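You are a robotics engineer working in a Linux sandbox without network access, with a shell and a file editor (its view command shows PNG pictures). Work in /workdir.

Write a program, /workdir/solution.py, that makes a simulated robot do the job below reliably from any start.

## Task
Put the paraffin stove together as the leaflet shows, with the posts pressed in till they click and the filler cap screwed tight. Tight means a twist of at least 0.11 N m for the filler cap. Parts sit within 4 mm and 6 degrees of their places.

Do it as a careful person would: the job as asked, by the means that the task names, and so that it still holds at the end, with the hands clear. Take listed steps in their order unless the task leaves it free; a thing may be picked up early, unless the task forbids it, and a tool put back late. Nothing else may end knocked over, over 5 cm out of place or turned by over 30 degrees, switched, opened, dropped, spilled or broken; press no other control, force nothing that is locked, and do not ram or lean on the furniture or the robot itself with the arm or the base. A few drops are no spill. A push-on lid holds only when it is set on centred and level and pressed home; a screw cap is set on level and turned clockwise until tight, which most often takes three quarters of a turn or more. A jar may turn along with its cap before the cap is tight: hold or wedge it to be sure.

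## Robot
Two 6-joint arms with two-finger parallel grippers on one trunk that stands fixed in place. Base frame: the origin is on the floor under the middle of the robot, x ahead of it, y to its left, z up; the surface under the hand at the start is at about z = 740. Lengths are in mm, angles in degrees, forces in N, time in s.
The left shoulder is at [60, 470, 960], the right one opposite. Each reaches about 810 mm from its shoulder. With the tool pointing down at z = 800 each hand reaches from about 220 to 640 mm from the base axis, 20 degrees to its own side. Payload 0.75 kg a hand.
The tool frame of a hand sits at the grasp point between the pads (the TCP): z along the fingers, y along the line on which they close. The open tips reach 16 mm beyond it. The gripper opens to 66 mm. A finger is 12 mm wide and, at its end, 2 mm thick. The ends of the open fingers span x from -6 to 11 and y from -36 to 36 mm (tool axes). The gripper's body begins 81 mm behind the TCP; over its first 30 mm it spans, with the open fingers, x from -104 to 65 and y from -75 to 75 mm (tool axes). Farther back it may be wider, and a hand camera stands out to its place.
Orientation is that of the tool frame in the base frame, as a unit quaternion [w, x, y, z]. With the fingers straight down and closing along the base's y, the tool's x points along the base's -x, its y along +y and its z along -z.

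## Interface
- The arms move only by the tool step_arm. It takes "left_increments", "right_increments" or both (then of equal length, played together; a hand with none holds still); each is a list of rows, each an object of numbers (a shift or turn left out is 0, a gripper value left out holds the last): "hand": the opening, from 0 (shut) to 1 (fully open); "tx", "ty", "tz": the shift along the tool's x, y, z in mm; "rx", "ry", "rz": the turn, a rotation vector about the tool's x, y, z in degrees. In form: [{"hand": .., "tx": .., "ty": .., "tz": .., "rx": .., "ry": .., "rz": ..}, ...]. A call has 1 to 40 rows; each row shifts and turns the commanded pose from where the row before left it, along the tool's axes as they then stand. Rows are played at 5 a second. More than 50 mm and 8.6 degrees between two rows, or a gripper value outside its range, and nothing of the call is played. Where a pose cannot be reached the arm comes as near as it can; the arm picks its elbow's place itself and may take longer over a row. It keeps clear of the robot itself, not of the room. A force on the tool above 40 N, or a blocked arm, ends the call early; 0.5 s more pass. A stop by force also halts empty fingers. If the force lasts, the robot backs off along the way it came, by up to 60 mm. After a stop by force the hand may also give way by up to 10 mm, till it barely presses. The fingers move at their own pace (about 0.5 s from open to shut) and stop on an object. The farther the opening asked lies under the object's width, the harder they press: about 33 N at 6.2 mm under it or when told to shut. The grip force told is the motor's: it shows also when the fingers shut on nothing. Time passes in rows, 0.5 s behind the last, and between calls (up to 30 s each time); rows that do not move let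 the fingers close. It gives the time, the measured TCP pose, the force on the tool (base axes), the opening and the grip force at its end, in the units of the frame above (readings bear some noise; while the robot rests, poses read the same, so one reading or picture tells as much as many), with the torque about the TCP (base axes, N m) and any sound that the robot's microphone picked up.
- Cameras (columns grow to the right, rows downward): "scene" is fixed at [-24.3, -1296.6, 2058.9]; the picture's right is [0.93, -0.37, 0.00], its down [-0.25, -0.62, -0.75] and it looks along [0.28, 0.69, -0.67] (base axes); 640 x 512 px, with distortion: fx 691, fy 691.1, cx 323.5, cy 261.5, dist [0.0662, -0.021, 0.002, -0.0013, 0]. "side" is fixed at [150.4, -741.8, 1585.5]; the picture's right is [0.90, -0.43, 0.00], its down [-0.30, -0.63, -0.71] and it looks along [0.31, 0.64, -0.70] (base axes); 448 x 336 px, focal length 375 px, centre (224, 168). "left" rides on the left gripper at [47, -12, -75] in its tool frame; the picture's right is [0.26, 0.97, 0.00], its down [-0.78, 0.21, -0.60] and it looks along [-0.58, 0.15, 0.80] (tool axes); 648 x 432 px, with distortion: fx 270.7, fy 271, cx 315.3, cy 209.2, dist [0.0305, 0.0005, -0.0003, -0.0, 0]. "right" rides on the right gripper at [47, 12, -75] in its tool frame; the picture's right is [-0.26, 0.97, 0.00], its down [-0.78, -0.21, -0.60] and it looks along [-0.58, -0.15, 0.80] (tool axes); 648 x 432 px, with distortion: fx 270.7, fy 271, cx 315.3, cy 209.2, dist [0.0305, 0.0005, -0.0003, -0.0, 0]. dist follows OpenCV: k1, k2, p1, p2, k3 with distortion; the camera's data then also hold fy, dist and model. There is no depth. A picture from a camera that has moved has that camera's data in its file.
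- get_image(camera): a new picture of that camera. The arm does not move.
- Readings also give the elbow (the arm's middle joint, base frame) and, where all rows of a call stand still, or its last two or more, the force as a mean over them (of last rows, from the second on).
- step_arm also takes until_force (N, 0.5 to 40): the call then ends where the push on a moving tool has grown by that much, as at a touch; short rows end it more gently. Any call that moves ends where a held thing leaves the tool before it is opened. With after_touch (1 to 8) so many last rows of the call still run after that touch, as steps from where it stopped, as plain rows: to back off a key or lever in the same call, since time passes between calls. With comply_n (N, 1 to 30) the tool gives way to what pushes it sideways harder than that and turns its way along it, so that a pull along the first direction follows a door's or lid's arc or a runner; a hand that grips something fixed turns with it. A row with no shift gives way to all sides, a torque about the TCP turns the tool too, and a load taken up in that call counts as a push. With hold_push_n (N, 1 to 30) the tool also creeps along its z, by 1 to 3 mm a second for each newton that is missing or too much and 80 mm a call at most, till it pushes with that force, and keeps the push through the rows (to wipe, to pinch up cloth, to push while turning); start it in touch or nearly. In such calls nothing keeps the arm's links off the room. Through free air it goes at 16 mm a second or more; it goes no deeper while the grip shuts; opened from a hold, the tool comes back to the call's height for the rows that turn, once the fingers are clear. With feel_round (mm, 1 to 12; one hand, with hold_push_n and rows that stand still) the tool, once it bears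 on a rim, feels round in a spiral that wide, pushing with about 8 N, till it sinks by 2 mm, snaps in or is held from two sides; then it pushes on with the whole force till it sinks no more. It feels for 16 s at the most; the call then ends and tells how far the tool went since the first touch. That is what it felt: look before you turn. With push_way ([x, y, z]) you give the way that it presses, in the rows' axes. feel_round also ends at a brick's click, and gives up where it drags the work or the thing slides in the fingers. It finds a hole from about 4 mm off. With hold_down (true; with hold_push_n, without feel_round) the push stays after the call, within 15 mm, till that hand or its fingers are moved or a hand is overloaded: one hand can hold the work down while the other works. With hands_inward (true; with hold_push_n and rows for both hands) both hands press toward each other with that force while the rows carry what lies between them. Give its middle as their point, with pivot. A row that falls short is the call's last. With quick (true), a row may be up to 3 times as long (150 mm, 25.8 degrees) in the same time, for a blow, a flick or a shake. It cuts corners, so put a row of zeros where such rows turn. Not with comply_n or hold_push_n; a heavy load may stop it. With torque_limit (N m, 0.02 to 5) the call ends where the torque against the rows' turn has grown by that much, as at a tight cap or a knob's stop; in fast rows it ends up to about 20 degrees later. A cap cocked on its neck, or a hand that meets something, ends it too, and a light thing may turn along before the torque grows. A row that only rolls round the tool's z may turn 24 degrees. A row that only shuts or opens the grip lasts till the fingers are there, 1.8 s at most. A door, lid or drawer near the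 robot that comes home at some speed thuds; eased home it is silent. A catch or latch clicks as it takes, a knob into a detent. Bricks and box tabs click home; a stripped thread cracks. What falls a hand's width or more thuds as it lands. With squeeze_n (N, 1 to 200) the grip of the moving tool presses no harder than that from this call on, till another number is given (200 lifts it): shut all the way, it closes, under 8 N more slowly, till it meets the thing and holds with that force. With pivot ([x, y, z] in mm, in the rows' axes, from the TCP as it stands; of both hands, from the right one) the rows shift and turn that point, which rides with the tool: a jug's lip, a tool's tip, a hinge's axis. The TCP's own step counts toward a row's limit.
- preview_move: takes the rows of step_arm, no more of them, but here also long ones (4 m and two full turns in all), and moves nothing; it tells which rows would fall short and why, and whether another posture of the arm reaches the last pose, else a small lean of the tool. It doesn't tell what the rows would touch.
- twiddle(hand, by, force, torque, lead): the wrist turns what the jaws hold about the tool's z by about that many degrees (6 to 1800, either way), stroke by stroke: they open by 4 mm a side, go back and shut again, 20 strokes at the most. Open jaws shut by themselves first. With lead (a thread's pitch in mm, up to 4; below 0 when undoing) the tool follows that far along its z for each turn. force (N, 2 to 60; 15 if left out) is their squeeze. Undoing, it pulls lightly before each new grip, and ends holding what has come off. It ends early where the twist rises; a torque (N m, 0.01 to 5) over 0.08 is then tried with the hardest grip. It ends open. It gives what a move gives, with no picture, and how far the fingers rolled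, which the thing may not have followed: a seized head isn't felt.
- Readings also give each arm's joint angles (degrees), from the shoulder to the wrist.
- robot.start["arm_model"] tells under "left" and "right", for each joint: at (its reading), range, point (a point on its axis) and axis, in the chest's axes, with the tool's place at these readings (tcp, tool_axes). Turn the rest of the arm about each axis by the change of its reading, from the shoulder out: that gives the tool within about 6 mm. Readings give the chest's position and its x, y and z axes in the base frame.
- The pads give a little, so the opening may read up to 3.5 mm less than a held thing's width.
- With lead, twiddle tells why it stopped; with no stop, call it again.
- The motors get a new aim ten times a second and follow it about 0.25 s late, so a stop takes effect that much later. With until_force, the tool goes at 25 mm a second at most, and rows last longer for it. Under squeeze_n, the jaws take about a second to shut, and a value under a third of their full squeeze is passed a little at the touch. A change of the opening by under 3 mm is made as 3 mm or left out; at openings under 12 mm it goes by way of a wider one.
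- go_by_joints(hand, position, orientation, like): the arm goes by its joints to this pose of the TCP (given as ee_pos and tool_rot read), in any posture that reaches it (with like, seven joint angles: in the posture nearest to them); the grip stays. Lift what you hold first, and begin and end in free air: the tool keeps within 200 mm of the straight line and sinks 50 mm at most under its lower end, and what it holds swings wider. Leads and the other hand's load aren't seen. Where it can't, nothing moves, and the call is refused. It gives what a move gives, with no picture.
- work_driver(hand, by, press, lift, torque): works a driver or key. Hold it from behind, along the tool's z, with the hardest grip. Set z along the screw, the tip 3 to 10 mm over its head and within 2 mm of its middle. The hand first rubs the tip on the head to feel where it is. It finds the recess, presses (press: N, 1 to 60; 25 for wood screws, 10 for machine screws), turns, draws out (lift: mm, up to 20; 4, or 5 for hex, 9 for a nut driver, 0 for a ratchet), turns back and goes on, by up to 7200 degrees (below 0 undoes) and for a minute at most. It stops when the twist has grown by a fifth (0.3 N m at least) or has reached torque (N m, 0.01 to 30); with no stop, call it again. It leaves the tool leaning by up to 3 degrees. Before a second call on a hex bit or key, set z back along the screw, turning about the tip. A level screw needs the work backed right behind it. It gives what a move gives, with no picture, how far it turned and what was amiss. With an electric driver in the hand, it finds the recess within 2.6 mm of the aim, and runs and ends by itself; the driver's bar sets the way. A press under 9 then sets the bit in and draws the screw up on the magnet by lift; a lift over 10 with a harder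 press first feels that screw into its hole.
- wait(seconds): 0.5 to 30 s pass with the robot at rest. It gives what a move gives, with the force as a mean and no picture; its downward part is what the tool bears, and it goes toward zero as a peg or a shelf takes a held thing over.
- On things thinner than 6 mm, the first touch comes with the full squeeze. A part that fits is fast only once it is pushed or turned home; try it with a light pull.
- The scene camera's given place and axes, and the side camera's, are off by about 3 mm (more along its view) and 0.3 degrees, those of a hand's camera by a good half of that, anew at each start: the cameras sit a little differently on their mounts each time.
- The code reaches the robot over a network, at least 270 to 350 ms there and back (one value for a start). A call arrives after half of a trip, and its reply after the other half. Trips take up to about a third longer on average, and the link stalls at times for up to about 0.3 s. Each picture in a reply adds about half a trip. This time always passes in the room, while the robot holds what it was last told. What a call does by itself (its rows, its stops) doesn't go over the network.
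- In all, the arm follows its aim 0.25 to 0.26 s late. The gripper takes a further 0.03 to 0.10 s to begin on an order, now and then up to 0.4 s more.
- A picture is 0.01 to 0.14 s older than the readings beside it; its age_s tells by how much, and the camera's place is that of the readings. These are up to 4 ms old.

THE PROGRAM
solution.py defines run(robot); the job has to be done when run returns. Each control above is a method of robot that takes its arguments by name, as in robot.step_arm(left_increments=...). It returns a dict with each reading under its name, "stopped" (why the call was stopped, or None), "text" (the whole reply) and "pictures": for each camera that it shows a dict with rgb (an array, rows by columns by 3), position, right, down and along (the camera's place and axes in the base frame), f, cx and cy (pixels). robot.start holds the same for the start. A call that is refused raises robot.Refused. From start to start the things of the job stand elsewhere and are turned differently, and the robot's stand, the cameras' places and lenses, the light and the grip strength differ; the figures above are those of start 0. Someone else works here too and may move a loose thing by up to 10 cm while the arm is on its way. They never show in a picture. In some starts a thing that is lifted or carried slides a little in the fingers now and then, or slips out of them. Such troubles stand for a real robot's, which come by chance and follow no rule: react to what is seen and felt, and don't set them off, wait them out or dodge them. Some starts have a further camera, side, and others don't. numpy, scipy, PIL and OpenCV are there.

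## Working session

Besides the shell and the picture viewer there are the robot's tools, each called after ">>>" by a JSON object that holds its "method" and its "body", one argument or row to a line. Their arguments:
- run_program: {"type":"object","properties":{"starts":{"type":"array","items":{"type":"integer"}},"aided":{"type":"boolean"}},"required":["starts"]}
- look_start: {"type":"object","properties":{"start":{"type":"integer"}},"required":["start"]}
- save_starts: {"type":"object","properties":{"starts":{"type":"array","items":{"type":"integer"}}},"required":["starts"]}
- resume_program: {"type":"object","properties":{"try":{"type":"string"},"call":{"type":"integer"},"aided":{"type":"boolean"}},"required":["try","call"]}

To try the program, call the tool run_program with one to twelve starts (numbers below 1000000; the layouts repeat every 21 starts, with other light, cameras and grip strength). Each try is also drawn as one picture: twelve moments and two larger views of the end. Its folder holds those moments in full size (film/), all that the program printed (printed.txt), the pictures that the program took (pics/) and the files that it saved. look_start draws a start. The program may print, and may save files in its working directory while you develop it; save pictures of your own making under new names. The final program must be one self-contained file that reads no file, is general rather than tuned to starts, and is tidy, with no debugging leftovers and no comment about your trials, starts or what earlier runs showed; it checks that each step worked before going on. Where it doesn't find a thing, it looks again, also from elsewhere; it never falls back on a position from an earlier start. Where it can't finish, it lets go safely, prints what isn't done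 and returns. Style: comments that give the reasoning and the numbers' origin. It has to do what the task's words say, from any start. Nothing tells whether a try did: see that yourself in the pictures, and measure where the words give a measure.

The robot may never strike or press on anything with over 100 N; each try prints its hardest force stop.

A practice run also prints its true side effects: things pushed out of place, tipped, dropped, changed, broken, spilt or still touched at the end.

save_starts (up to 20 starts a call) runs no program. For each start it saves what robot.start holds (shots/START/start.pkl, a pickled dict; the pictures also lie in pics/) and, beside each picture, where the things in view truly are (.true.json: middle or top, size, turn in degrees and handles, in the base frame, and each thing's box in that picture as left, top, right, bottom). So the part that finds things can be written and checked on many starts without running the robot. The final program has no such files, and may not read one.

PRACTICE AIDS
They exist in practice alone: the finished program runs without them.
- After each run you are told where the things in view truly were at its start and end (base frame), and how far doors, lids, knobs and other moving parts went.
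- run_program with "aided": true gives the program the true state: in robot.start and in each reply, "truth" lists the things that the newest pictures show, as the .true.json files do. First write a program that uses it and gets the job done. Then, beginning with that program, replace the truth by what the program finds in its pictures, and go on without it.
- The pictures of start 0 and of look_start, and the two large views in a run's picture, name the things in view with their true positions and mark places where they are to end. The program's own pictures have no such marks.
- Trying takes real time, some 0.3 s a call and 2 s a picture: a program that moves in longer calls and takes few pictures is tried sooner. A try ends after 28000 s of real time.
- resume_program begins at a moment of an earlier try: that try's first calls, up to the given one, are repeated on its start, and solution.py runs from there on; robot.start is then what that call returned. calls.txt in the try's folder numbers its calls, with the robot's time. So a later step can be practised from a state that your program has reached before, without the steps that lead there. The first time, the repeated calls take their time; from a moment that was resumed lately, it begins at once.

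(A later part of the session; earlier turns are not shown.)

```bash
cd /workdir; cat src/e_*.py src/f_*.py
```

```text
# ---------------------------------------------------------------- seeing

# Each material's looks, taken from pictures of it: mean and spread of log brightness, of log
# red/green and of log green/blue, all against the table in the same picture.
LOOKS = {
    TABLE: ((-0.15, 0, 0), (0.28, 0.03, 0.04)),
    GREEN: ((-0.65, -0.55, 0.08), (0.4, 0.19, 0.08)),
    BLACK: ((-1.1, -0.05, -0.13), (0.27, 0.05, 0.08)),
    BRASS: ((-0.45, 0.12, 0.52), (0.35, 0.07, 0.17)),
    RED: ((-0.65, 0.88, -0.09), (0.35, 0.24, 0.11)),
    WHITE: ((0.14, -0.06, -0.13), (0.2, 0.03, 0.045)),
    WOOD: ((-0.7, 0.25, 0.08), (0.25, 0.05, 0.05)),
    SHINY: ((-0.8, 0, 0.1), (0.42, 0.25, 0.3)),
    RIM: ((0.0, -0.1, -0.15), (0.28, 0.05, 0.08)),
    MESH: ((-0.5, -0.02, -0.01), (0.28, 0.07, 0.06)),
}
# A finger (x, distance from its pad, z in the tool frame) and the gripper's body with the camera.
FINGER = np.array([(-3, 0, 16.5), (8.5, 0, 16.5), (8.5, 3, 16.5), (-3, 3, 16.5),
                   (-30, 0, -55), (24, 0, -55), (24, 34, -55), (-30, 34, -55)])
CARRIER = np.array([(x, y, z) for x in (-30, 24) for y in (14, 52) for z in (-36, -70)])
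BODY = np.array([(x, y, z) for x in (-104, 75) for y in (-75, 75) for z in (-55, -200)])


def sample(image, pixels):
    pixels = np.asarray(pixels, np.float32)
    return cv2.remap(image, pixels.reshape(len(pixels), -1, 2), None, cv2.INTER_LINEAR,
                     borderMode=cv2.BORDER_REPLICATE).reshape(pixels.shape[:-1] + image.shape[2:])


def camera_pose(picture):
    pose = shift(*picture['position'])
    pose[:3, :3] = Rotation.from_matrix(np.c_[picture['right'], picture['down'], picture['along']]).as_matrix()
    return pose


class View:
    """A hand camera's picture, with what is needed to compare shapes with it."""

    def __init__(self, picture, arm, other):
        self.arm, self.q = arm, arm.q
        self.focal = np.array([picture['f'], picture.get('fy', picture['f'])])
        self.centre = np.array([picture['cx'], picture['cy']])
        self.distortion = np.array(picture.get('dist', np.zeros(5)), float)
        self.image = cv2.GaussianBlur(picture['rgb'].astype(np.float32), (0, 0), 0.5)
        self.free = np.zeros(self.image.shape[:2], np.float32)
        self.free[2:-2, 2:-2] = 1
        for hand in (arm, other):
            for side in (-1, 1):
                for corners in (FINGER, CARRIER):
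                    self.hide(hand.pose(), (corners + (0, hand.opening / 2, 0)) * (1, side, 1))
        self.hide(other.pose(), BODY)
        self.free = cv2.erode(self.free, np.ones((5, 5)))

        red, green, blue = cv2.split(np.log(self.image + 10))
        light = (red + green + blue) / 3
        self.colour = np.dstack([light, red - green, green - blue])
        # The tan table is the yardstick for exposure and colour cast.
        tan = (np.abs(red - green - 0.15) < 0.15) & (np.abs(green - blue - 0.27) < 0.17) & (light > 4.4) & (self.free > 0)
        table = np.median(self.colour[tan], axis=0) if tan.sum() > 500 else (5.1, 0.15, 0.27)
        self.colour -= np.float32(table)
        self.maps = {}

    def hide(self, pose, corners):
        """Blank out a convex body."""
        corners = apply(inv(self.pose()) @ pose, corners)
        points = (corners[:, None, None] + (corners[:, None] - corners[:, None, None])
                  * np.linspace(0, 1, 12)[:, None]).reshape(-1, 3)
        points = points[points[:, 2] > 0.35 * norm(points, axis=1)]
        if len(points):
            cv2.fillConvexPoly(self.free, cv2.convexHull(np.int32(self.project(points).round())), 0)

    def pose(self, x=None):
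        x = self.arm.belief.x if x is None else x
        return self.arm.pose(x, self.q) @ self.arm.mount @ to_pose(x[self.arm.mount_errors])

    def project(self, points):
        flat = points[..., :2] / np.maximum(points[..., 2:], 1)
        x, y = flat[..., 0], flat[..., 1]
        k1, k2, p1, p2, k3 = self.distortion
        r = np.minimum(x * x + y * y, 3)
        grow = 1 + r * (k1 + r * (k2 + r * k3))
        return np.stack([x * grow + 2 * p1 * x * y + p2 * (r + 2 * x * x),
                         y * grow + 2 * p2 * x * y + p1 * (r + 2 * y * y)], -1) * self.focal + self.centre

    def likeness(self, material):
        """For each pixel, from 0 to 1, how well it could show this material."""
        if material not in self.maps:
            mean, spread = np.float32(LOOKS[material])
            off = np.square((self.colour - mean) / spread).sum(2)
            self.maps[material] = 1 / (1 + np.square(off / 7))
        return self.maps[material]

    def distinct(self, material):
        """Where this material shows and the table does not. Perforated steel mirrors the table, and
        is told from it by its holes: brightness that changes in every direction."""
        if material not in (MESH, RIM):
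            return self.likeness(material) * (1 - self.likeness(TABLE)) * self.free
        down, right = np.gradient(self.colour[..., 0])
        a, b, c = (cv2.GaussianBlur(part, (0, 0), 2.5) for part in (right * right, down * down, right * down))
        grain = np.sqrt(np.maximum((a + b) / 2 - np.hypot((a - b) / 2, c), 0))
        return np.clip((grain - 0.01) / 0.02, 0, 1) * self.likeness(MESH) * self.free


class Edges:
    """The edge points that a shape shows at a pose in the camera's frame, among other things."""

    def __init__(self, view, shape, pose, others=(), step=3.0, masked=True):
        eye = inv(pose)[:3, 3]
        points, tangents = shape.outline(eye, step * norm(eye - shape.middle) / view.focal[0])
        seen = apply(pose, points)
        pixels = view.project(seen)
        keep = ((sample(view.free, pixels) > 0.99) | (not masked)) & (seen[:, 2] > 20)
        self.share = keep.mean()
        points, seen, pixels, tangents = points[keep], seen[keep], pixels[keep], tangents[keep] @ pose[:3, :3].T
        distance = norm(seen, axis=1)
        across = np.cross(seen, tangents)
        across /= norm(across, axis=1)[:, None] + 1e-9
        # One ray a little to either side tells what the edge parts, and whether it is hidden.
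        rays = np.vstack([seen / distance[:, None] + side * 0.6 / view.focal[0] * across for side in (-1, 1)])
        depth, material = shape.cast(eye, rays @ pose[:3, :3])
        own = np.isfinite(depth)
        for other, other_pose in others:
            other_depth, other_material = other.cast(inv(other_pose)[:3, 3], rays @ other_pose[:3, :3])
            nearer = other_depth < depth
            depth[nearer], material[nearer], own[nearer] = other_depth[nearer], other_material[nearer], False
        behind = np.minimum(depth.reshape(2, -1) - distance, 99)
        material, own = material.reshape(2, -1), own.reshape(2, -1)
        # A ray that grazes a round side enters it well before the outline's own point.
        graze = np.where(behind.max(0) > 4, 2 + np.sqrt(shape.radius * distance / view.focal[0] * 1.5), 3)
        keep = ((behind.min(0) > -graze) & ((np.abs(behind) < graze) & own).any(0)
                & ((material[0] != material[1]) | (behind.max(0) > 6)))
        along = view.project(seen + 0.1 * tangents) - pixels
        normals = np.c_[-along[:, 1], along[:, 0]] / (norm(along, axis=1)[:, None] + 1e-9)
        normals *= np.sign(((view.project(seen + across) - pixels) * normals).sum(1))[:, None]
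        # The nearer side comes first, and normals point away from it.
        flip = np.where(material[0] != material[1], np.where(np.abs(behind[0] - behind[1]) > 4, behind[1] < behind[0],
                                                             material[1] < material[0]), behind[1] < behind[0])
        self.points, self.pixels = points[keep], pixels[keep]
        self.normals = np.where(flip[:, None], -normals, normals)[keep]
        self.material = np.where(flip, material[::-1], material)[:, keep]
        self.own = np.where(flip, own[::-1], own)[:, keep]

    def slopes(self, view, pose):
        """How many pixels each point moves along its normal for a small change of the pose."""
        moved = [view.project(apply(pose @ to_pose(1e-2 * unit), self.points)) for unit in np.eye(6)]
        return (((np.array(moved) - self.pixels) * self.normals).sum(2) * 1e2).T

    def candidates(self, view, reach):
        """The six likeliest edges along each normal: how far off they lie, and their worth (0 to 1)."""
        steps = np.arange(-reach - 2, reach + 2.1, 0.5)
        line = self.pixels[:, None] + steps[:, None] * self.normals[:, None]
        beside = 1.2 * self.normals[:, None, ::-1] * (1, -1)
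        colour = sum(sample(view.image, line + k * beside) for k in (-1, 0, 1)) / 3
        jump = norm(colour[:, 5:-1] - colour[:, 1:-5], axis=2)
        before, here, after = jump[:, :-2], jump[:, 1:-1], jump[:, 2:]
        contrast = here / (colour[:, 4:-4].mean(2) + 40)
        worth = contrast ** 2 / (contrast ** 2 + 0.12 ** 2) * (here > before) * (here >= after)
        for side, sign in enumerate((-1, 1)):
            for material in np.unique(self.material[side]):
                rows = self.material[side] == material
                # Colours bleed across an edge, so they are read both near it and farther off.
                like = np.maximum(*(sample(view.likeness(material), line[rows, 4:-4] + sign * away * self.normals[rows, None])
                                    for away in (1.5, 3)))
                # What lies behind a body is less certain than the body itself.
                worth[rows] *= np.where(self.own[side, rows, None], 0.1 + 0.9 * like, 0.5 + 0.5 * like)
        worth *= sample(view.free, line[:, 4:-4]) > 0.5
        offsets = steps[4:-4] + 0.25 * np.clip((before - after) / np.minimum(before - 2 * here + after, -1e-6), -1, 1)
        best = np.argsort(-worth * (1 - 0.3 * np.abs(offsets) / reach), axis=1)[:, :6]
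        return np.take_along_axis(offsets, best, 1), np.take_along_axis(worth, best, 1)


def match(view, shape, pose, prior, others, guess=None):
    """Fit a shape's edges to the picture, near a pose with this covariance. Gives a score from 0 to 1,
    the change of the pose and the information that the edges hold on it."""
    random = np.random.default_rng(0)
    change = np.zeros(6) if guess is None else guess
    stiffness, score, information = inv(prior), 0.0, np.zeros((6, 6))
    for again in range(4):
        now = pose @ to_pose(change)
        edges = Edges(view, shape, now, others)
        if len(edges.points) < 12:
            return 0.0, change, np.zeros((6, 6))
        # Steps are taken in the frame of the pose as it now stands; this turns them into changes.
        into = np.array([to_six(to_pose(change) @ to_pose(1e-2 * unit)) - change for unit in np.eye(6)]).T * 1e2
        slopes = edges.slopes(view, now) @ inv(into)
        # Search widely by drawing poses, but no farther than the edges' slopes hold (about 7 pixels).
        cov = inv(stiffness + slopes.T @ slopes / len(slopes) / (7.0, 3.0, 1.5, 1.5)[again] ** 2)
        spread = np.sqrt(np.einsum('ij,jk,ik->i', slopes, cov, slopes))
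        offsets, worth = edges.candidates(view, int(np.clip(3 * np.percentile(spread, 90), 4, 24)))
        step, few = np.zeros(6), slice(None, None, 1 + len(slopes) // 250)
        while True:
            width = np.sqrt(np.trace(slopes @ cov @ slopes.T) / len(slopes))
            if width < 0.7:
                break
            draws = np.vstack([step, step + random.standard_normal((500, 6)) @ np.linalg.cholesky(cov).T])
            miss = np.float32(draws @ slopes[few].T)[:, :, None] - np.float32(offsets[few])
            fit = (np.float32(worth[few]) / (1 + np.square(miss / np.float32(0.6 + 0.4 * width)))).max(2).mean(1)
            merit = 100 * fit - 0.5 * (((change + draws) @ stiffness) * (change + draws)).sum(1)
            best = draws[np.argsort(-merit)[:20]]
            step, cov = best[:5].mean(0), 0.5 * np.cov(best.T) + 0.2 * cov
        # Least squares on the nearest edges. Blur makes each kind of edge lie a little off; that
        # offset is fitted along and left out again.
        kinds = np.unique(edges.material[0] * 16 + edges.material[1], return_inverse=True)[1]
        full = np.c_[slopes, np.eye(kinds.max() + 1)[kinds]]
        step = np.r_[step, np.zeros(kinds.max() + 1)]
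        held = np.eye(len(step)) / 0.35 ** 2
        held[:6, :6] = stiffness
        for width in (1.2, 0.9, 0.7, 0.6, 0.6):
            miss = offsets - (full @ step)[:, None]
            weights = worth / (1 + (miss / width) ** 2) ** 2
            pick = np.arange(len(full)), weights.argmax(1)
            # Neighbouring points err alike, so that many count for no more than 100 of 0.5 pixels each.
            weight = weights[pick] * min(1, 100 / len(full)) / 0.5 ** 2
            normal = full.T * weight @ full + held
            step += np.linalg.solve(normal, full.T @ (weight * miss[pick]) - held @ (step + np.pad(change, (0, len(step) - 6))))
        change = change + step[:6]
        # In a busy patch edges are met anywhere, so what is met 3 pixels aside is taken off.
        on, before, behind = ((worth / (1 + (offsets - (full @ step)[:, None] + aside) ** 2)).max(1).mean() for aside in (0, -3, 3))
        score = on - (before + behind) / 2
        information = inv(inv(normal)[:6, :6]) - stiffness
        if np.sqrt(np.mean((slopes @ step[:6]) ** 2)) < 0.8:
            break
    return score, change, information


def best_turn(view, shape, pose, angles):
    """The pose turned about its own axis to where the most edges meet."""
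    def merit(angle):
        edges = Edges(view, shape, pose @ turn('z', angle))
        if not len(edges.points):
            return 0
        offsets, worth = edges.candidates(view, 3)
        return ((worth / (1 + (offsets / 1.5) ** 2)).max(1) - 0.2).sum()

    return pose @ turn('z', max(angles, key=merit))


def search(view, shape, floor, reach):
    """Likely poses of a shape that stands on a plane (in the camera's frame), within reach of its
    origin, best first. This goes by colour alone: the body's just inside its edges, not so outside."""
    maps = np.zeros((len(LOOKS),) + view.free.shape, np.float32)
    for material in {piece[0] for piece in shape.lathes + shape.boxes} - {SHINY}:
        maps[material] = cv2.GaussianBlur(view.distinct(material), (0, 0), 1.5)
    anything = maps.max(0) > 0.5
    height, width = view.free.shape
    cell = 70.0
    fine = np.linspace(-0.45, 0.45, 10) * cell
    moves = np.array([(a, b, 0) for a in fine for b in fine])
    cells = np.arange(-round(reach / cell), round(reach / cell) + 1) * cell
    found = []
    for x, y in ((x, y) for x in cells for y in cells if np.hypot(x, y) < reach + cell / 2):
        here = floor @ shift(x, y)
        middle = apply(here, shape.middle)
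        size = view.focal[0] * (shape.bound + cell / 2) / max(middle[2], 1)
        (left, top), (right, bottom) = np.int32([view.project(middle) - size, view.project(middle) + size]).clip(0)
        if middle[2] < 60 or norm(middle) > 600 or anything[top:bottom, left:right].sum() < 60:
            continue
        for yaw in range(0, 180, 12) if shape.boxes else (0,):
            pose = here @ turn('z', yaw)
            edges = Edges(view, shape, pose, step=9, masked=False)
            telling = (edges.material[0] != edges.material[1]) & (edges.material[0] != SHINY) & (edges.material[1] != MESH)
            if telling.sum() < 6:
                continue
            pixels = view.project(apply(pose, edges.points[telling]) + (moves @ floor[:3, :3].T)[:, None])
            like = []
            for side in (-2.5, 5):
                u, v = np.int32(pixels + side * edges.normals[telling] + 0.5).transpose(2, 0, 1)
                u, v = u.clip(0, width - 1), v.clip(0, height - 1)
                like.append(maps[edges.material[0, telling], v, u])
            shown = view.free[v, u]
            merit = ((like[0] - like[1]) * shown).sum(1) / (shown.sum(1) + 0.3 * telling.sum() + 1)
            found.append((merit.max(), here @ shift(*moves[merit.argmax()]) @ turn('z', yaw)))
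    return sorted(found, key=lambda entry: -entry[0])
# ---------------------------------------------------------------- the bench: looking and getting about

TABLE_HEIGHT = 740.0
STANDING = np.array([10, 10, 0.3, 0.1, 0.1, 10])
# True matches score 0.25 to 0.6, false ones mostly under 0.1.
SEEN, FOUND = 0.16, 0.2


class Bench:
    """Both arms and all things, with the means to find things and to keep clear of them."""

    def __init__(self, robot):
        self.robot, self.belief = robot, Belief()
        self.left, self.right = (Arm(robot, self.belief, name) for name in ('left', 'right'))
        self.left.pair = self.right.pair = self.left, self.right
        self.table = Thing(self.belief, 'table')
        self.table.put(None, shift(z=TABLE_HEIGHT), (0, 0, 2, 0.1, 0.1, 0))
        self.things = []
        self.tank = self.new('tank', TANK, 360)

    def new(self, name, shape, period=0):
        self.things.append(Thing(self.belief, name, shape, period))
        return self.things[-1]

    def known(self, but=()):
        return [thing for thing in self.things if thing.is_known() and thing not in but]

    def other(self, arm):
        return self.right if arm is self.left else self.left

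    def photo(self, arm):
        picture = self.robot.get_image(camera=arm.name)['pictures'][arm.name]
        arm.read_camera(camera_pose(picture))
        return View(picture, arm, self.other(arm))

    def compare(self, view, thing, guess=None):
        """Match a thing near where it is believed to be: the score, and what Belief.learn takes."""
        index = view.arm.depends() | set(view.arm.mount_errors) | thing.depends()
        pose, slopes, prior = self.belief.linearise(lambda x: inv(view.pose(x)) @ thing.pose(x), index)
        prior = prior + np.diag([0.1, 0.1, 0.1, 0.03, 0.03, 0.03]) ** 2
        others = [(other.shape, inv(view.pose()) @ other.pose()) for other in self.known([thing])]
        score, change, information = match(view, thing.shape, pose, prior, others,
                                           None if guess is None else to_six(inv(pose) @ guess))
        return score, (slopes, prior, change, information)

    def track(self, view, thing, guess=None):
        """Learn from a picture, if it shows the thing within 4.5 sigmas of the belief."""
        score, (slopes, prior, change, information) = self.compare(view, thing, guess)
        if score < SEEN or change @ inv(prior) @ change > 4.5 ** 2:
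            return False
        self.belief.learn(slopes, prior, change, information)
        return True

    def sight(self, views, thing, nudge):
        """Whether a thing shows where it is believed to be, or else within a nudge (sigmas) of there."""
        for share in (0.15, 1):
            self.belief.loosen(thing.index, np.multiply(nudge, share))
            if any([self.track(view, each) for each in (thing, *thing.marks) for view in views]):
                return True
        return False

    def is_vacant(self, thing, pose):
        """Whether a find at this pose leaves room for all that is known."""
        inner = thing.shape.radius * (0.4 if thing.shape.boxes else 0.9)
        ring = apply(pose, [polar(radius, angle) for radius in (0, inner / 2, inner) for angle in range(0, 360, 45)])
        return all(other.shape.gap(apply(inv(other.pose()), ring)).min() > 0 for other in self.known([thing]))

    def spot(self, view, thing, around, reach, spread=1.0):
        """Search the table round a place. Gives the score and the pose (camera frame) of the best find."""
        floor = inv(view.pose()) @ self.table.pose() @ shift(around[0], around[1])
        core = thing.shape.core()
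        others = [(other.shape, inv(view.pose()) @ other.pose()) for other in self.known([thing])]
        prior = np.diag([8, 8, 1.5 * spread, 0.4 * spread, 0.4 * spread, 8]) ** 2
        best = 0.0, None
        finds = [pose for merit, pose in search(view, core, floor, reach) if merit > 0.15 and self.is_vacant(thing, view.pose() @ pose)]
        for pose in finds[:4]:
            score, change, _ = match(view, core, pose, prior, others)
            # A corner alone fits anywhere, so what is mostly out of sight counts for less.
            score *= min(1, 0.3 + Edges(view, core, pose).share)
            if score > best[0]:
                best = score, pose @ to_pose(change)
        return best

    def stand(self, view, thing, pose, spread=1.0):
        """Believe that a thing stands on the table about where it was spotted."""
        if thing.period and thing.parent:
            # Of its like turns, a thing that was pushed aside has the one nearest to its last.
            last = bearing((inv(view.pose() @ pose) @ thing.pose())[:, 0])
            pose = best_turn(view, thing.shape, pose, last + np.arange(-60, 60, 2.5))
        elif thing.period:
            pose = best_turn(view, thing.shape, pose, np.arange(0, thing.period, 2.5))
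        on_table = inv(self.table.pose()) @ view.pose() @ pose
        thing.put(self.table, shift(*on_table[:2, 3]) @ turn('z', bearing(on_table[:, 0])), STANDING * (spread, spread, 1, 1, 1, 1))
        thing.lost = not self.track(view, thing, guess=pose)
        return not thing.lost

    # -- calibration

    def viewpoint(self, arm, target, heading, lean, distance, roll=0.0, row=14.0):
        """A tool pose whose camera has the target so far ahead, so many degrees in from the tool's z:
        between and before the fingers."""
        pose = pointing((0, 0, 0), heading, lean, roll)
        ray = np.array([-np.sin(np.radians(row)), 0.07 * arm.side, np.cos(np.radians(row))])
        return shift(*(target - apply(pose, arm.mount[:3, 3] + distance * ray / norm(ray)))) @ pose

    def sight_tank(self, view):
        """While an arm's errors are still large, the tank is searched for round where it should show."""
        score, pose = self.spot(view, self.tank, self.tank.pose()[:2, 3], 120, spread=8)
        if score < FOUND:
            return None
        believed = inv(pose) @ inv(view.pose()) @ self.tank.pose()
        pose = pose @ turn('z', bearing(believed[:, 0]))
        return pose if self.track(view, self.tank, guess=pose) else None

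    def refit(self, sightings):
        """The first fits were linearised far from the truth, so they are done again from here."""
        self.tank.put(self.table, self.tank.relative(), STANDING)
        self.belief.fade(self.table.index, (0, 0, 2, 0.1, 0.1, 0))
        for arm in (self.left, self.right):
            offsets = self.belief.x[arm.errors[:6]]
            self.belief.fade(arm.errors, ARM_SIGMAS)
            self.belief.fade(arm.mount_errors, MOUNT_SIGMAS)
            self.belief.x[arm.errors[:6]] = offsets
        for view, pose in sightings:
            self.belief.fade(view.arm.slack, SLACK_SIGMAS)
            self.track(view, self.tank, guess=pose)
        for arm in (self.left, self.right):
            self.belief.fade(arm.slack, SLACK_SIGMAS)

    def home(self, arm):
        place = (330, 340 * arm.side, 1040)
        return pointing(place, arm.heading(place), 15)

    def calibrate(self):
        """Learn each arm's errors from views of the tank in many postures, high ones first."""
        for arm in sorted((self.left, self.right), key=lambda arm: abs(arm.reading[1, 3])):
            arm.jump(self.home(arm))
        sightings = []
        for arm in (self.left, self.right):
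            for place in ((480, 0), (480, 200 * arm.side), (330, 100 * arm.side), (620, 100 * arm.side)):
                if not self.tank.lost:
                    break
                arm.move(self.viewpoint(arm, np.r_[place, TABLE_HEIGHT + 90], arm.heading(place), 20, 320, row=20))
                view = self.photo(arm)
                score, pose = self.spot(view, self.tank, place, 350, spread=8)
                if score > FOUND and self.stand(view, self.tank, pose, spread=6):
                    sightings.append((view, inv(view.pose()) @ self.tank.pose()))
                else:
                    self.tank.parent = None
            if self.tank.lost:
                raise Trouble('the tank was not found')
            for swing, lean, roll, distance in ((5, 25, 0, 310), (20, 12, 40, 280), (-20, 12, -40, 280), (-22, 42, 30, 240),
                                                (22, 42, -30, 240), (0, 48, 0, 210), (0, 25, 0, 210)):
                target = apply(self.tank.pose(), (0, 0, DECK))
                poses = (self.viewpoint(arm, target, arm.heading(target) + swing, lean + more, distance, roll, 18) for more in range(0, 25, 4))
                pose = next(filter(arm.can_reach, poses), None)
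                if pose is not None:
                    arm.move(pose)
                    view = self.photo(arm)
                    pose = self.sight_tank(view)
                    sightings += [] if pose is None else [(view, pose)]
            arm.move(self.home(arm))
            if sum(view.arm is arm for view, _ in sightings) < 3:
                raise Trouble(f'the {arm.name} camera did not see the tank often enough')
        self.refit(sightings)
```

```bash
cd /workdir; cat src/g_*.py
```

```text
# ---------------------------------------------------------------- finding, planning, taking and setting down

log = print  # dev
BACK = 55.0
# How far (sigmas) a thing may sit off the planned grip or slide in it, may have been nudged on the
# table, and may move as it is let go.
HELD = np.array([2.0, 0.7, 2.0, 1.5, 3.0, 1.5])
SLID = np.array([6, 0.5, 6, 2, 8, 2])
NUDGED = np.array([6, 6, 0, 0, 0, 3])
DROPPED = np.array([5, 5, 8, 4, 4, 4])


class Part(NamedTuple):
    """How to handle a part. Heights are those of its foot over its seat."""
    grips: list      # tool poses in the part's frame
    opening: float   # of the fingers on the way in
    width: float     # between the shut fingers
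    squeeze: float
    release: float   # opening to let go
    hover: float     # high enough to come in from the side
    entry: float     # where it begins to be guided
    play: float      # how far off it may be there
    watch: float     # from how far the other hand looks on; 0 if it need not
    stop: float = -3.0
    push: float = 0.0
    deep: bool = False   # the fingers feel their way down, to get all the hold that there is
    heavy: bool = False  # it tips in the grip before a snag can be felt


class Hands(Bench):
    """Handles things."""

    # -- keeping clear

    def clearance(self, arm, pose, opening=None, ignore=(), load=True):
        """How far the hand at this pose, with what it holds, keeps from all else (up to 40 mm)."""
        fingers = apply(pose, finger_points(arm.opening if opening is None else opening))
        rest = apply(pose, arm.body)
        if arm.held and load:
            rest = np.vstack([rest, apply(pose @ arm.held.relative(), arm.held.shape.points())])
        points = np.vstack([fingers, rest])
        least = min(40.0, (rest if self.table in ignore else points)[:, 2].min() - self.table.pose()[2, 3])
        # The robot's own platform ends at x = 190 and z = 835; on it each arm has a round foot.
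        least = min(least, np.maximum(points[:, 0] - 190, points[:, 2] - 835).min() - 5,
                    norm(points[:, :2] - arm.base[:2, 3], axis=1).min() - 110)
        for thing in self.known([arm.held]):
            local = apply(inv(thing.pose()), rest if thing in ignore else points)
            near = (norm(local[:, :2], axis=1) < thing.shape.radius + least) & (local[:, 2] < thing.shape.top + least)
            if near.any():
                least = min(least, thing.shape.gap(local[near]).min())
        if self.other(arm) in ignore:
            return least
        # The other hand's points lie farther apart, hence the allowance.
        return min(least, self.other(arm).outside().query(points, distance_upper_bound=70)[0].min() - 20)

    def raised(self, arm, pose, height):
        """The pose lifted to this height, and drawn in as far as the arm's reach asks."""
        pose = shift(z=height - pose[2, 3]) @ pose
        back = shift(*polar(-10, arm.heading(pose[:3, 3])))
        for _ in range(15):
            if arm.solve(pose)[2] < 22:
                pose = back @ pose
        return pose

    def free_way(self, arm, goal, opening, margin):
        """Poses that lead to the goal, straight or else over everything. The way has to keep the margin,
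        except near its ends, where there may be less room."""
        start = arm.pose()
        ends = [(pose[:3, 3], self.clearance(arm, pose, opening)) for pose in (start, goal)]

        def is_clear(pose):
            need = min([margin] + [room - 3 + margin * norm(pose[:3, 3] - place) / 80 for place, room in ends])
            return self.clearance(arm, pose, opening) >= need

        heights = np.arange(max(start[2, 3], goal[2, 3]), 1200, 30)
        ways = [[goal]] + [[self.raised(arm, start, height), self.raised(arm, goal, height), goal] for height in heights]
        return next((way for way in ways if all(is_clear(arm.pose(q=q)) for q in arm.route(way, 25))), None)

    def travel(self, arm, goal, width=None, first=True):
        """Go to a pose. If there is no way, the other hand makes room."""
        if not arm.anchored:
            arm.jump(arm.pose())
        opening = max(arm.opening, width or 0)
        way = self.free_way(arm, goal, opening, 20)
        if not way and first:
            log('making room for', arm.name)
            self.travel(self.other(arm), self.home(self.other(arm)), first=False)
            way = self.free_way(arm, goal, opening, 20)
        way = way or self.free_way(arm, goal, opening, 6)
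        if not way:
            raise Trouble(f'the {arm.name} hand has no free way')
        arm.move(*way, width=width)

    def ease(self, arm, poses, opening, ignore=()):
        """How well the arm can work at the first pose, coming by the others: the room round the hand,
        less a little for a stretched elbow, a straight wrist and rolled joints."""
        if not all(arm.can_reach(pose) for pose in poses):
            return -np.inf
        q = arm.solve(poses[0])
        strain = 0.12 * max(0, 65 - q[2]) + 0.2 * max(0, 28 - q[4]) + 0.04 * abs(q[3]) + 0.02 * abs(q[5])
        return min(12, *(self.clearance(arm, pose, opening, ignore, load=False) for pose in poses)) - strain

    def best_beside(self, arm, options, opening, taken, ignore=()):
        """Of several (cost, pose), the best pose that keeps away from the points that the other hand takes."""
        taken, hand = cKDTree(taken), np.vstack([arm.body, finger_points(opening)])

        def merit(option):
            cost, pose = option
            room = taken.query(apply(pose, hand))[0].min() - 50
            return min(self.ease(arm, [pose], opening, (self.other(arm), *ignore)), room) - cost

        return max(options, key=merit)[1]

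    def hidden(self, eye, points):
        """The share of these points that the stove hides from an eye."""
        distance = norm(points - eye, axis=1)
        rays = (points - eye) / distance[:, None]
        depths = [thing.shape.cast(apply(inv(thing.pose()), eye), rays @ thing.pose()[:3, :3])[0]
                  for thing in self.known() if thing is self.tank or (thing.parent is self.tank and thing.shape.radius > 40)]
        return np.mean(np.min(depths, axis=0) < distance)

    def watch(self, arm, thing, part, seat, put):
        """Put a hand where its camera has a good view of the other hand setting a part down."""
        # The tank has to stay in the picture too.
        target = np.minimum(apply(seat.pose(), (0, 0, part.entry + 20)), (np.inf, np.inf, TABLE_HEIGHT + 145))
        busy = np.vstack([apply(put, np.vstack([self.other(arm).body, finger_points(part.opening)])),
                          apply(seat.pose(), thing.shape.points())])
        taken = np.vstack([busy + (0, 0, z) for z in np.linspace(max(part.stop, 0), part.hover + 20, 4)])
        options = [(0.03 * more + 0.02 * abs(swing), self.viewpoint(arm, target, arm.heading(target) + swing, lean, part.watch + more, row=20))
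                   for more in (0, 30, 60, 100) for lean in (50, 42, 34, 26) for swing in (0, -12, 12, -24, 24, -36, 36)]
        here = arm.pose()
        seen = apply(inv(here), target) - arm.mount[:3, 3]
        if norm(seen) < part.watch + 100 and seen @ turn('y', -20)[:3, 2] > 0.95 * norm(seen):
            options.append((0.03 * (norm(seen) - part.watch) - 4, here))
        wanted = apply(shift(z=part.hover) @ seat.pose(), lattice((-12, -12, 0), (12, 12, thing.shape.top), 40))
        options = [(cost + 12 * self.hidden(apply(pose, arm.mount[:3, 3]), wanted), pose) for cost, pose in options if arm.can_reach(pose)]
        pose = self.best_beside(arm, options, OPEN, taken)
        if pose is not here:
            self.travel(arm, pose, width=OPEN)

    # -- finding

    def find_in(self, views, thing, around, reach):
        """Search pictures for a thing, and take the best find."""
        score, pose, view = max((self.spot(view, thing, around, reach) + (view,) for view in views), key=lambda entry: entry[0])
        if score > FOUND and self.stand(view, thing, pose):
            for other in views:
                if other is not view:
                    self.track(other, thing)
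        return thing.is_known()

    def overview(self, arm, place, swing=0):
        target = np.r_[place[:2], TABLE_HEIGHT]
        poses = (self.viewpoint(arm, target, arm.heading(target) + swing, lean, 370, row=24) for lean in range(0, 50, 5))
        pose = next(filter(arm.can_reach, poses), None)
        if pose is None:
            return []
        self.travel(arm, pose, width=OPEN)
        return [self.photo(arm)]

    def survey(self, arm, things):
        """Find the things on one arm's side of the table, the large ones first."""
        views = [view for x, y in ((340, 90), (370, 320), (600, 400), (600, 220))
                 for view in self.overview(arm, (x, y * arm.side))]
        for thing in sorted(things, key=lambda thing: -thing.shape.radius):
            self.find_in(views, thing, (480, 250 * arm.side), 420)

    def find(self, thing):
        """Search for a lost thing: from several sides where it was last, then over the whole table."""
        places = [(x, y) for x in (330, 470, 610) for y in (-400, -240, -80, 80, 240, 400)]
        if thing.parent:
            last = thing.pose()[:2, 3]
            places = [last] * 3 + sorted(places, key=lambda place: norm(place - last))
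        for index, place in enumerate(places):
            arm = self.left if place[1] > 0 else self.right
            arm = self.other(arm) if arm.held else arm
            views = self.overview(arm, place, (0, 25, -25)[index % 3])
            if views and self.find_in(views, thing, place, 220):
                return
        raise Trouble(f'the {thing.name} was not found')

    def lose(self, thing):
        thing.put(self.table, inv(self.table.pose()) @ thing.pose(), np.zeros(6))
        thing.lost = True

    def confirm(self, views, thing, nudge):
        if not self.sight(views, thing, nudge):
            self.lose(thing)
            raise Trouble(f'the {thing.name} is not where it should be')

    # -- taking and setting down

    def best_turn(self, arm, base, period, grip, opening, back, ignore=()):
        """Of the like ways to hold a thing that has this period, the ease and tool pose of the best."""
        poses = [base @ turn('z', angle) @ grip for angle in np.arange(0, 360, period or 10)]
        return max(((self.ease(arm, [pose, shift(z=40) @ pose, pose @ shift(z=-back)], opening, ignore), pose) for pose in poses),
                   key=lambda entry: entry[0])

    def plan(self, arm, thing, part, seat):
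        """The arm and grip that suit both ends best, with the tool's poses for taking and setting down."""
        for arm in (arm, self.other(arm)):
            options, ignore, rise = [], [thing, self.table, self.other(arm)], shift(z=max(part.stop, 0))
            for grip in part.grips:
                first, take = self.best_turn(arm, thing.pose(), thing.period, grip, part.opening, BACK, ignore)
                second, put = self.best_turn(arm, rise @ seat.pose(), thing.period, grip, part.release, 0, ignore)
                options.append((min(first, second) + 0.2 * (first + second), take, inv(rise) @ put))
            merit, take, put = max(options, key=lambda option: option[0])
            log('plan', thing.name, arm.name, round(merit, 1), 180 - tilt(take).round(), arm.solve(take).round(), arm.solve(put).round())
            if merit > -10:
                return arm, take, put
        raise Trouble(f'there is no way to handle the {thing.name}')

    def take(self, arm, thing, part, grip):
        """Look at a thing from just behind, close in on it, and lift it if the fingers find its width."""
        self.travel(arm, thing.pose() @ grip @ shift(z=-BACK), width=part.opening)
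        views = [self.photo(arm)]
        if thing.parent is self.table:
            self.confirm(views, thing, NUDGED)
        else:
            self.confirm(views, thing.parent, NUDGED)
            self.confirm(views, thing, DROPPED / 3)
        pose = thing.pose() @ grip
        if part.deep:
            arm.move(shift(z=12) @ pose, speed=20)
            arm.settle(shift(z=12) @ pose, 1.5)
            self.touch(arm, pose[:3, 3])
            # Fingers that shut fast while they bear on something dig in.
            arm.relax()
            arm.grip(0, squeeze_n=7)
        else:
            arm.move(pose, speed=24)
            arm.settle(pose, 2.5)
        arm.grip(0, squeeze_n=part.squeeze)
        log('grasp', to_six(inv(pose) @ arm.pose())[:3], 'opening', arm.opening, self.scores(2))
        if not max(part.width - 4, 0.5) < arm.opening < part.width + 3:
            arm.relax(part.opening)
            arm.move(pose @ shift(z=-BACK))
            raise Trouble(f'the fingers missed the {thing.name}')
        # The fingers centre the thing between them and line it up with their faces.
        local = inv(arm.pose()) @ thing.pose()
        thing.put(arm, np.eye(4), HELD, inv(to_pose(to_six(local @ grip) * (0, 1, 0, 1, 0, 1))) @ local)
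        arm.held, arm.least_opening = thing, max(arm.opening - 3, 0.3 * arm.opening)
        arm.move(shift(z=50) @ arm.pose(), speed=14)

    def aim(self, arm, seat, height, near):
        """The tool pose that brings what it holds so high over a seat, turned most like a given pose."""
        thing = arm.held
        yaw = bearing((inv(seat.pose()) @ near @ thing.relative())[:, 0])
        yaw -= wrap(yaw, thing.period) if thing.period else 0
        return seat.pose() @ turn('z', yaw) @ shift(z=height) @ inv(thing.relative())

    def offset(self, thing, seat):
        return (inv(seat.pose()) @ thing.pose())[:3, 3]

    def look(self, arm, part):
        """Pictures of the work, in which the tank has to be where it was."""
        views = [self.photo(eye) for eye in ([self.other(arm), arm] if part.watch else [arm])]
        self.confirm(views, self.tank, NUDGED / 2)
        return views

    def measure(self, arm, part):
        seen = self.sight(self.look(arm, part), arm.held, SLID)
        log('held', arm.held.name, self.belief.x[arm.held.index], self.scores(4), to_six(self.tank.pose())[[0, 1, 5]])
        if not seen:
            raise Trouble(f'the {arm.held.name} does not show in the fingers')

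    def lower(self, arm, part, seat):
        """Lower the held thing in steps, centred while it is above the entry, till it is down to the
        stop or meets resistance. Gives how high it is then."""
        thing, waits = arm.held, 0
        trace = []  # dev
        arm.move(self.aim(arm, seat, part.entry + 13, arm.pose()), speed=10)
        arm.sink(4)
        free_force = arm.force[2]
        for step in range(40):
            x, y, z = self.offset(thing, seat)
            trace.append(f'{x:.1f},{y:.1f},{z - part.entry:.1f}' + (f'/{arm.force[2] - free_force:.0f}' if arm.force[2] - free_force > 2 else ''))  # dev
            if z > part.entry + 2:
                free_force += 0.5 * np.clip(arm.force[2] - free_force, -2, 1)
            if z < part.stop + 1.5 or arm.force[2] - free_force > 4.5:
                break
            down = 3 if z > part.entry - 4 else np.clip(z - max(part.stop, 3), 3, 20)
            if np.hypot(x, y) > part.play and part.entry < z < part.entry + 5 and waits < 4:
                down, waits = 0.7, waits + 1
            aside = seat.pose()[:2, :2] @ (x, y) * (-0.7 if z > part.entry - 1 else -0.4)
            if part.heavy and 4 < z < part.entry - 1:
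                # Circling lets it slip off a spigot's flat tip.
                down, aside = 2, aside + polar(1.5, 100 * step)[:2]
            arm.sink(down, arm.sideways(thing.pose()[:3, 3], aside))
        log('  lower', ' '.join(trace), 'z', round(z, 1), 'tilt', tilt(thing.pose()).round(1), arm.force)
        return z

    def touch(self, arm, point):
        """Sink toward a point, and past it, till the fingers meet something. Gives the force read before."""
        arm.sink(4)
        free_force = arm.force[2]
        for _ in range(14):
            if arm.force[2] - free_force > 3.5:
                break
            tcp = arm.pose()[:3, 3]
            arm.sink(np.clip(tcp[2] - point[2], 2, 4), arm.sideways(tcp, 0.6 * (point - tcp)[:2]))
        return free_force

    def bear_down(self, arm, point, force, done=lambda: False):
        """Press down by degrees, up to this reading, keeping the TCP over a point."""
        for _ in range(20):
            if done() or arm.force[2] > force:
                return
            tcp = arm.pose()[:3, 3]
            log('   press', tcp - point, tilt(arm.pose()).round(1), arm.force, arm.heard.split())
            arm.press(4, tcp, arm.sideways(tcp, 0.5 * (point - tcp)[:2]))

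    def set_down(self, arm, part, seat, put):
        self.travel(arm, self.aim(arm, seat, part.hover, put))
        if part.watch:
            self.watch(self.other(arm), arm.held, part, seat, put)
        self.measure(arm, part)
        if part.hover > part.entry + 40:
            arm.move(self.aim(arm, seat, part.hover, put))
            arm.move(self.aim(arm, seat, 36, put), speed=12)
            self.measure(arm, part)
        arm.heard = ''
        height = self.lower(arm, part, seat)
        if part.heavy:
            self.measure(arm, part)
            # It will drop home once its highest side is well down the spigots.
            height = self.offset(arm.held, seat)[2] + 1.7 * tilt(arm.held.pose()) - 4
        if height > max(part.stop, 0) + (9 if part.push else 4):
            arm.move(self.aim(arm, seat, part.hover, put), speed=12)
            raise Trouble(f'the {arm.held.name} did not go in')
        if part.push:
            self.bear_down(arm, self.aim(arm, seat, 0, put)[:3, 3], part.push, arm.has_clicked)
            log('pressed', arm.force, self.offset(arm.held, seat), arm.heard.split())

    def let_go(self, arm, part, seat):
        """Open and withdraw upward. What was let go above its seat is expected to slide down."""
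        thing, arm.held = arm.held, None
        arm.relax(part.release)
        yaw = bearing((inv(seat.pose()) @ thing.pose())[:, 0])
        thing.put(seat.parent, seat.frame @ turn('z', yaw), (0.7, 0.7, 1, 0.5, 0.5, 1))
        arm.move(shift(z=45) @ arm.pose(), speed=16)

    def verify(self, arm, thing, part, seat):
        """The task allows 4 mm and 6 degrees; measuring takes about a quarter of that."""
        self.confirm(self.look(arm, part), thing, DROPPED)
        pose = inv(seat.pose()) @ thing.pose()
        log('check', thing.name, to_six(pose), self.scores(4))
        if norm(pose[:3, 3]) > 3 or tilt(pose) > 4.5 or (thing.period and abs(wrap(bearing(pose[:, 0]), thing.period)) > 4.5):
            raise Trouble(f'the {thing.name} is not seated')

    def fit(self, arm, thing, part, seat):
        """Bring a part to its seat, from wherever an earlier attempt has left it."""
        for lost in (self.tank, thing.parent, thing):
            if lost in self.things and lost.lost:
                self.find(lost)
        if thing.parent in (self.left, self.right):
            arm = thing.parent
            put = self.best_turn(arm, shift(z=max(part.stop, 0)) @ seat.pose(), thing.period, inv(thing.relative()),
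                                 part.release, 0, [self.other(arm)])[1]
        else:
            arm, take, put = self.plan(arm, thing, part, seat)
            if part.watch:
                self.watch(self.other(arm), thing, part, seat, put)
            self.take(arm, thing, part, inv(thing.pose()) @ take)
        self.set_down(arm, part, seat, put)
        self.let_go(arm, part, seat)
        self.verify(arm, thing, part, seat)

    def recover(self):
        """After a stop: see what is still in the hands, and lift them clear."""
        for arm in (self.left, self.right):
            if not arm.anchored:
                arm.read(self.robot.wait(seconds=1))
                if arm.held and arm.opening < arm.least_opening:
                    self.lose(arm.held)
                    arm.held = None
                arm.jump(arm.pose())
                arm.move(self.raised(arm, arm.pose(), arm.pose()[2, 3] + 30), speed=14)

    def persist(self, action, *arguments, attempts=6):
        for attempt in range(attempts):
            try:
                if attempt:
                    self.recover()
                return action(*arguments)
            except Trouble as trouble:
                if attempt + 1 == attempts:
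                    raise
                print(f'Trying again, as {trouble}.')
```

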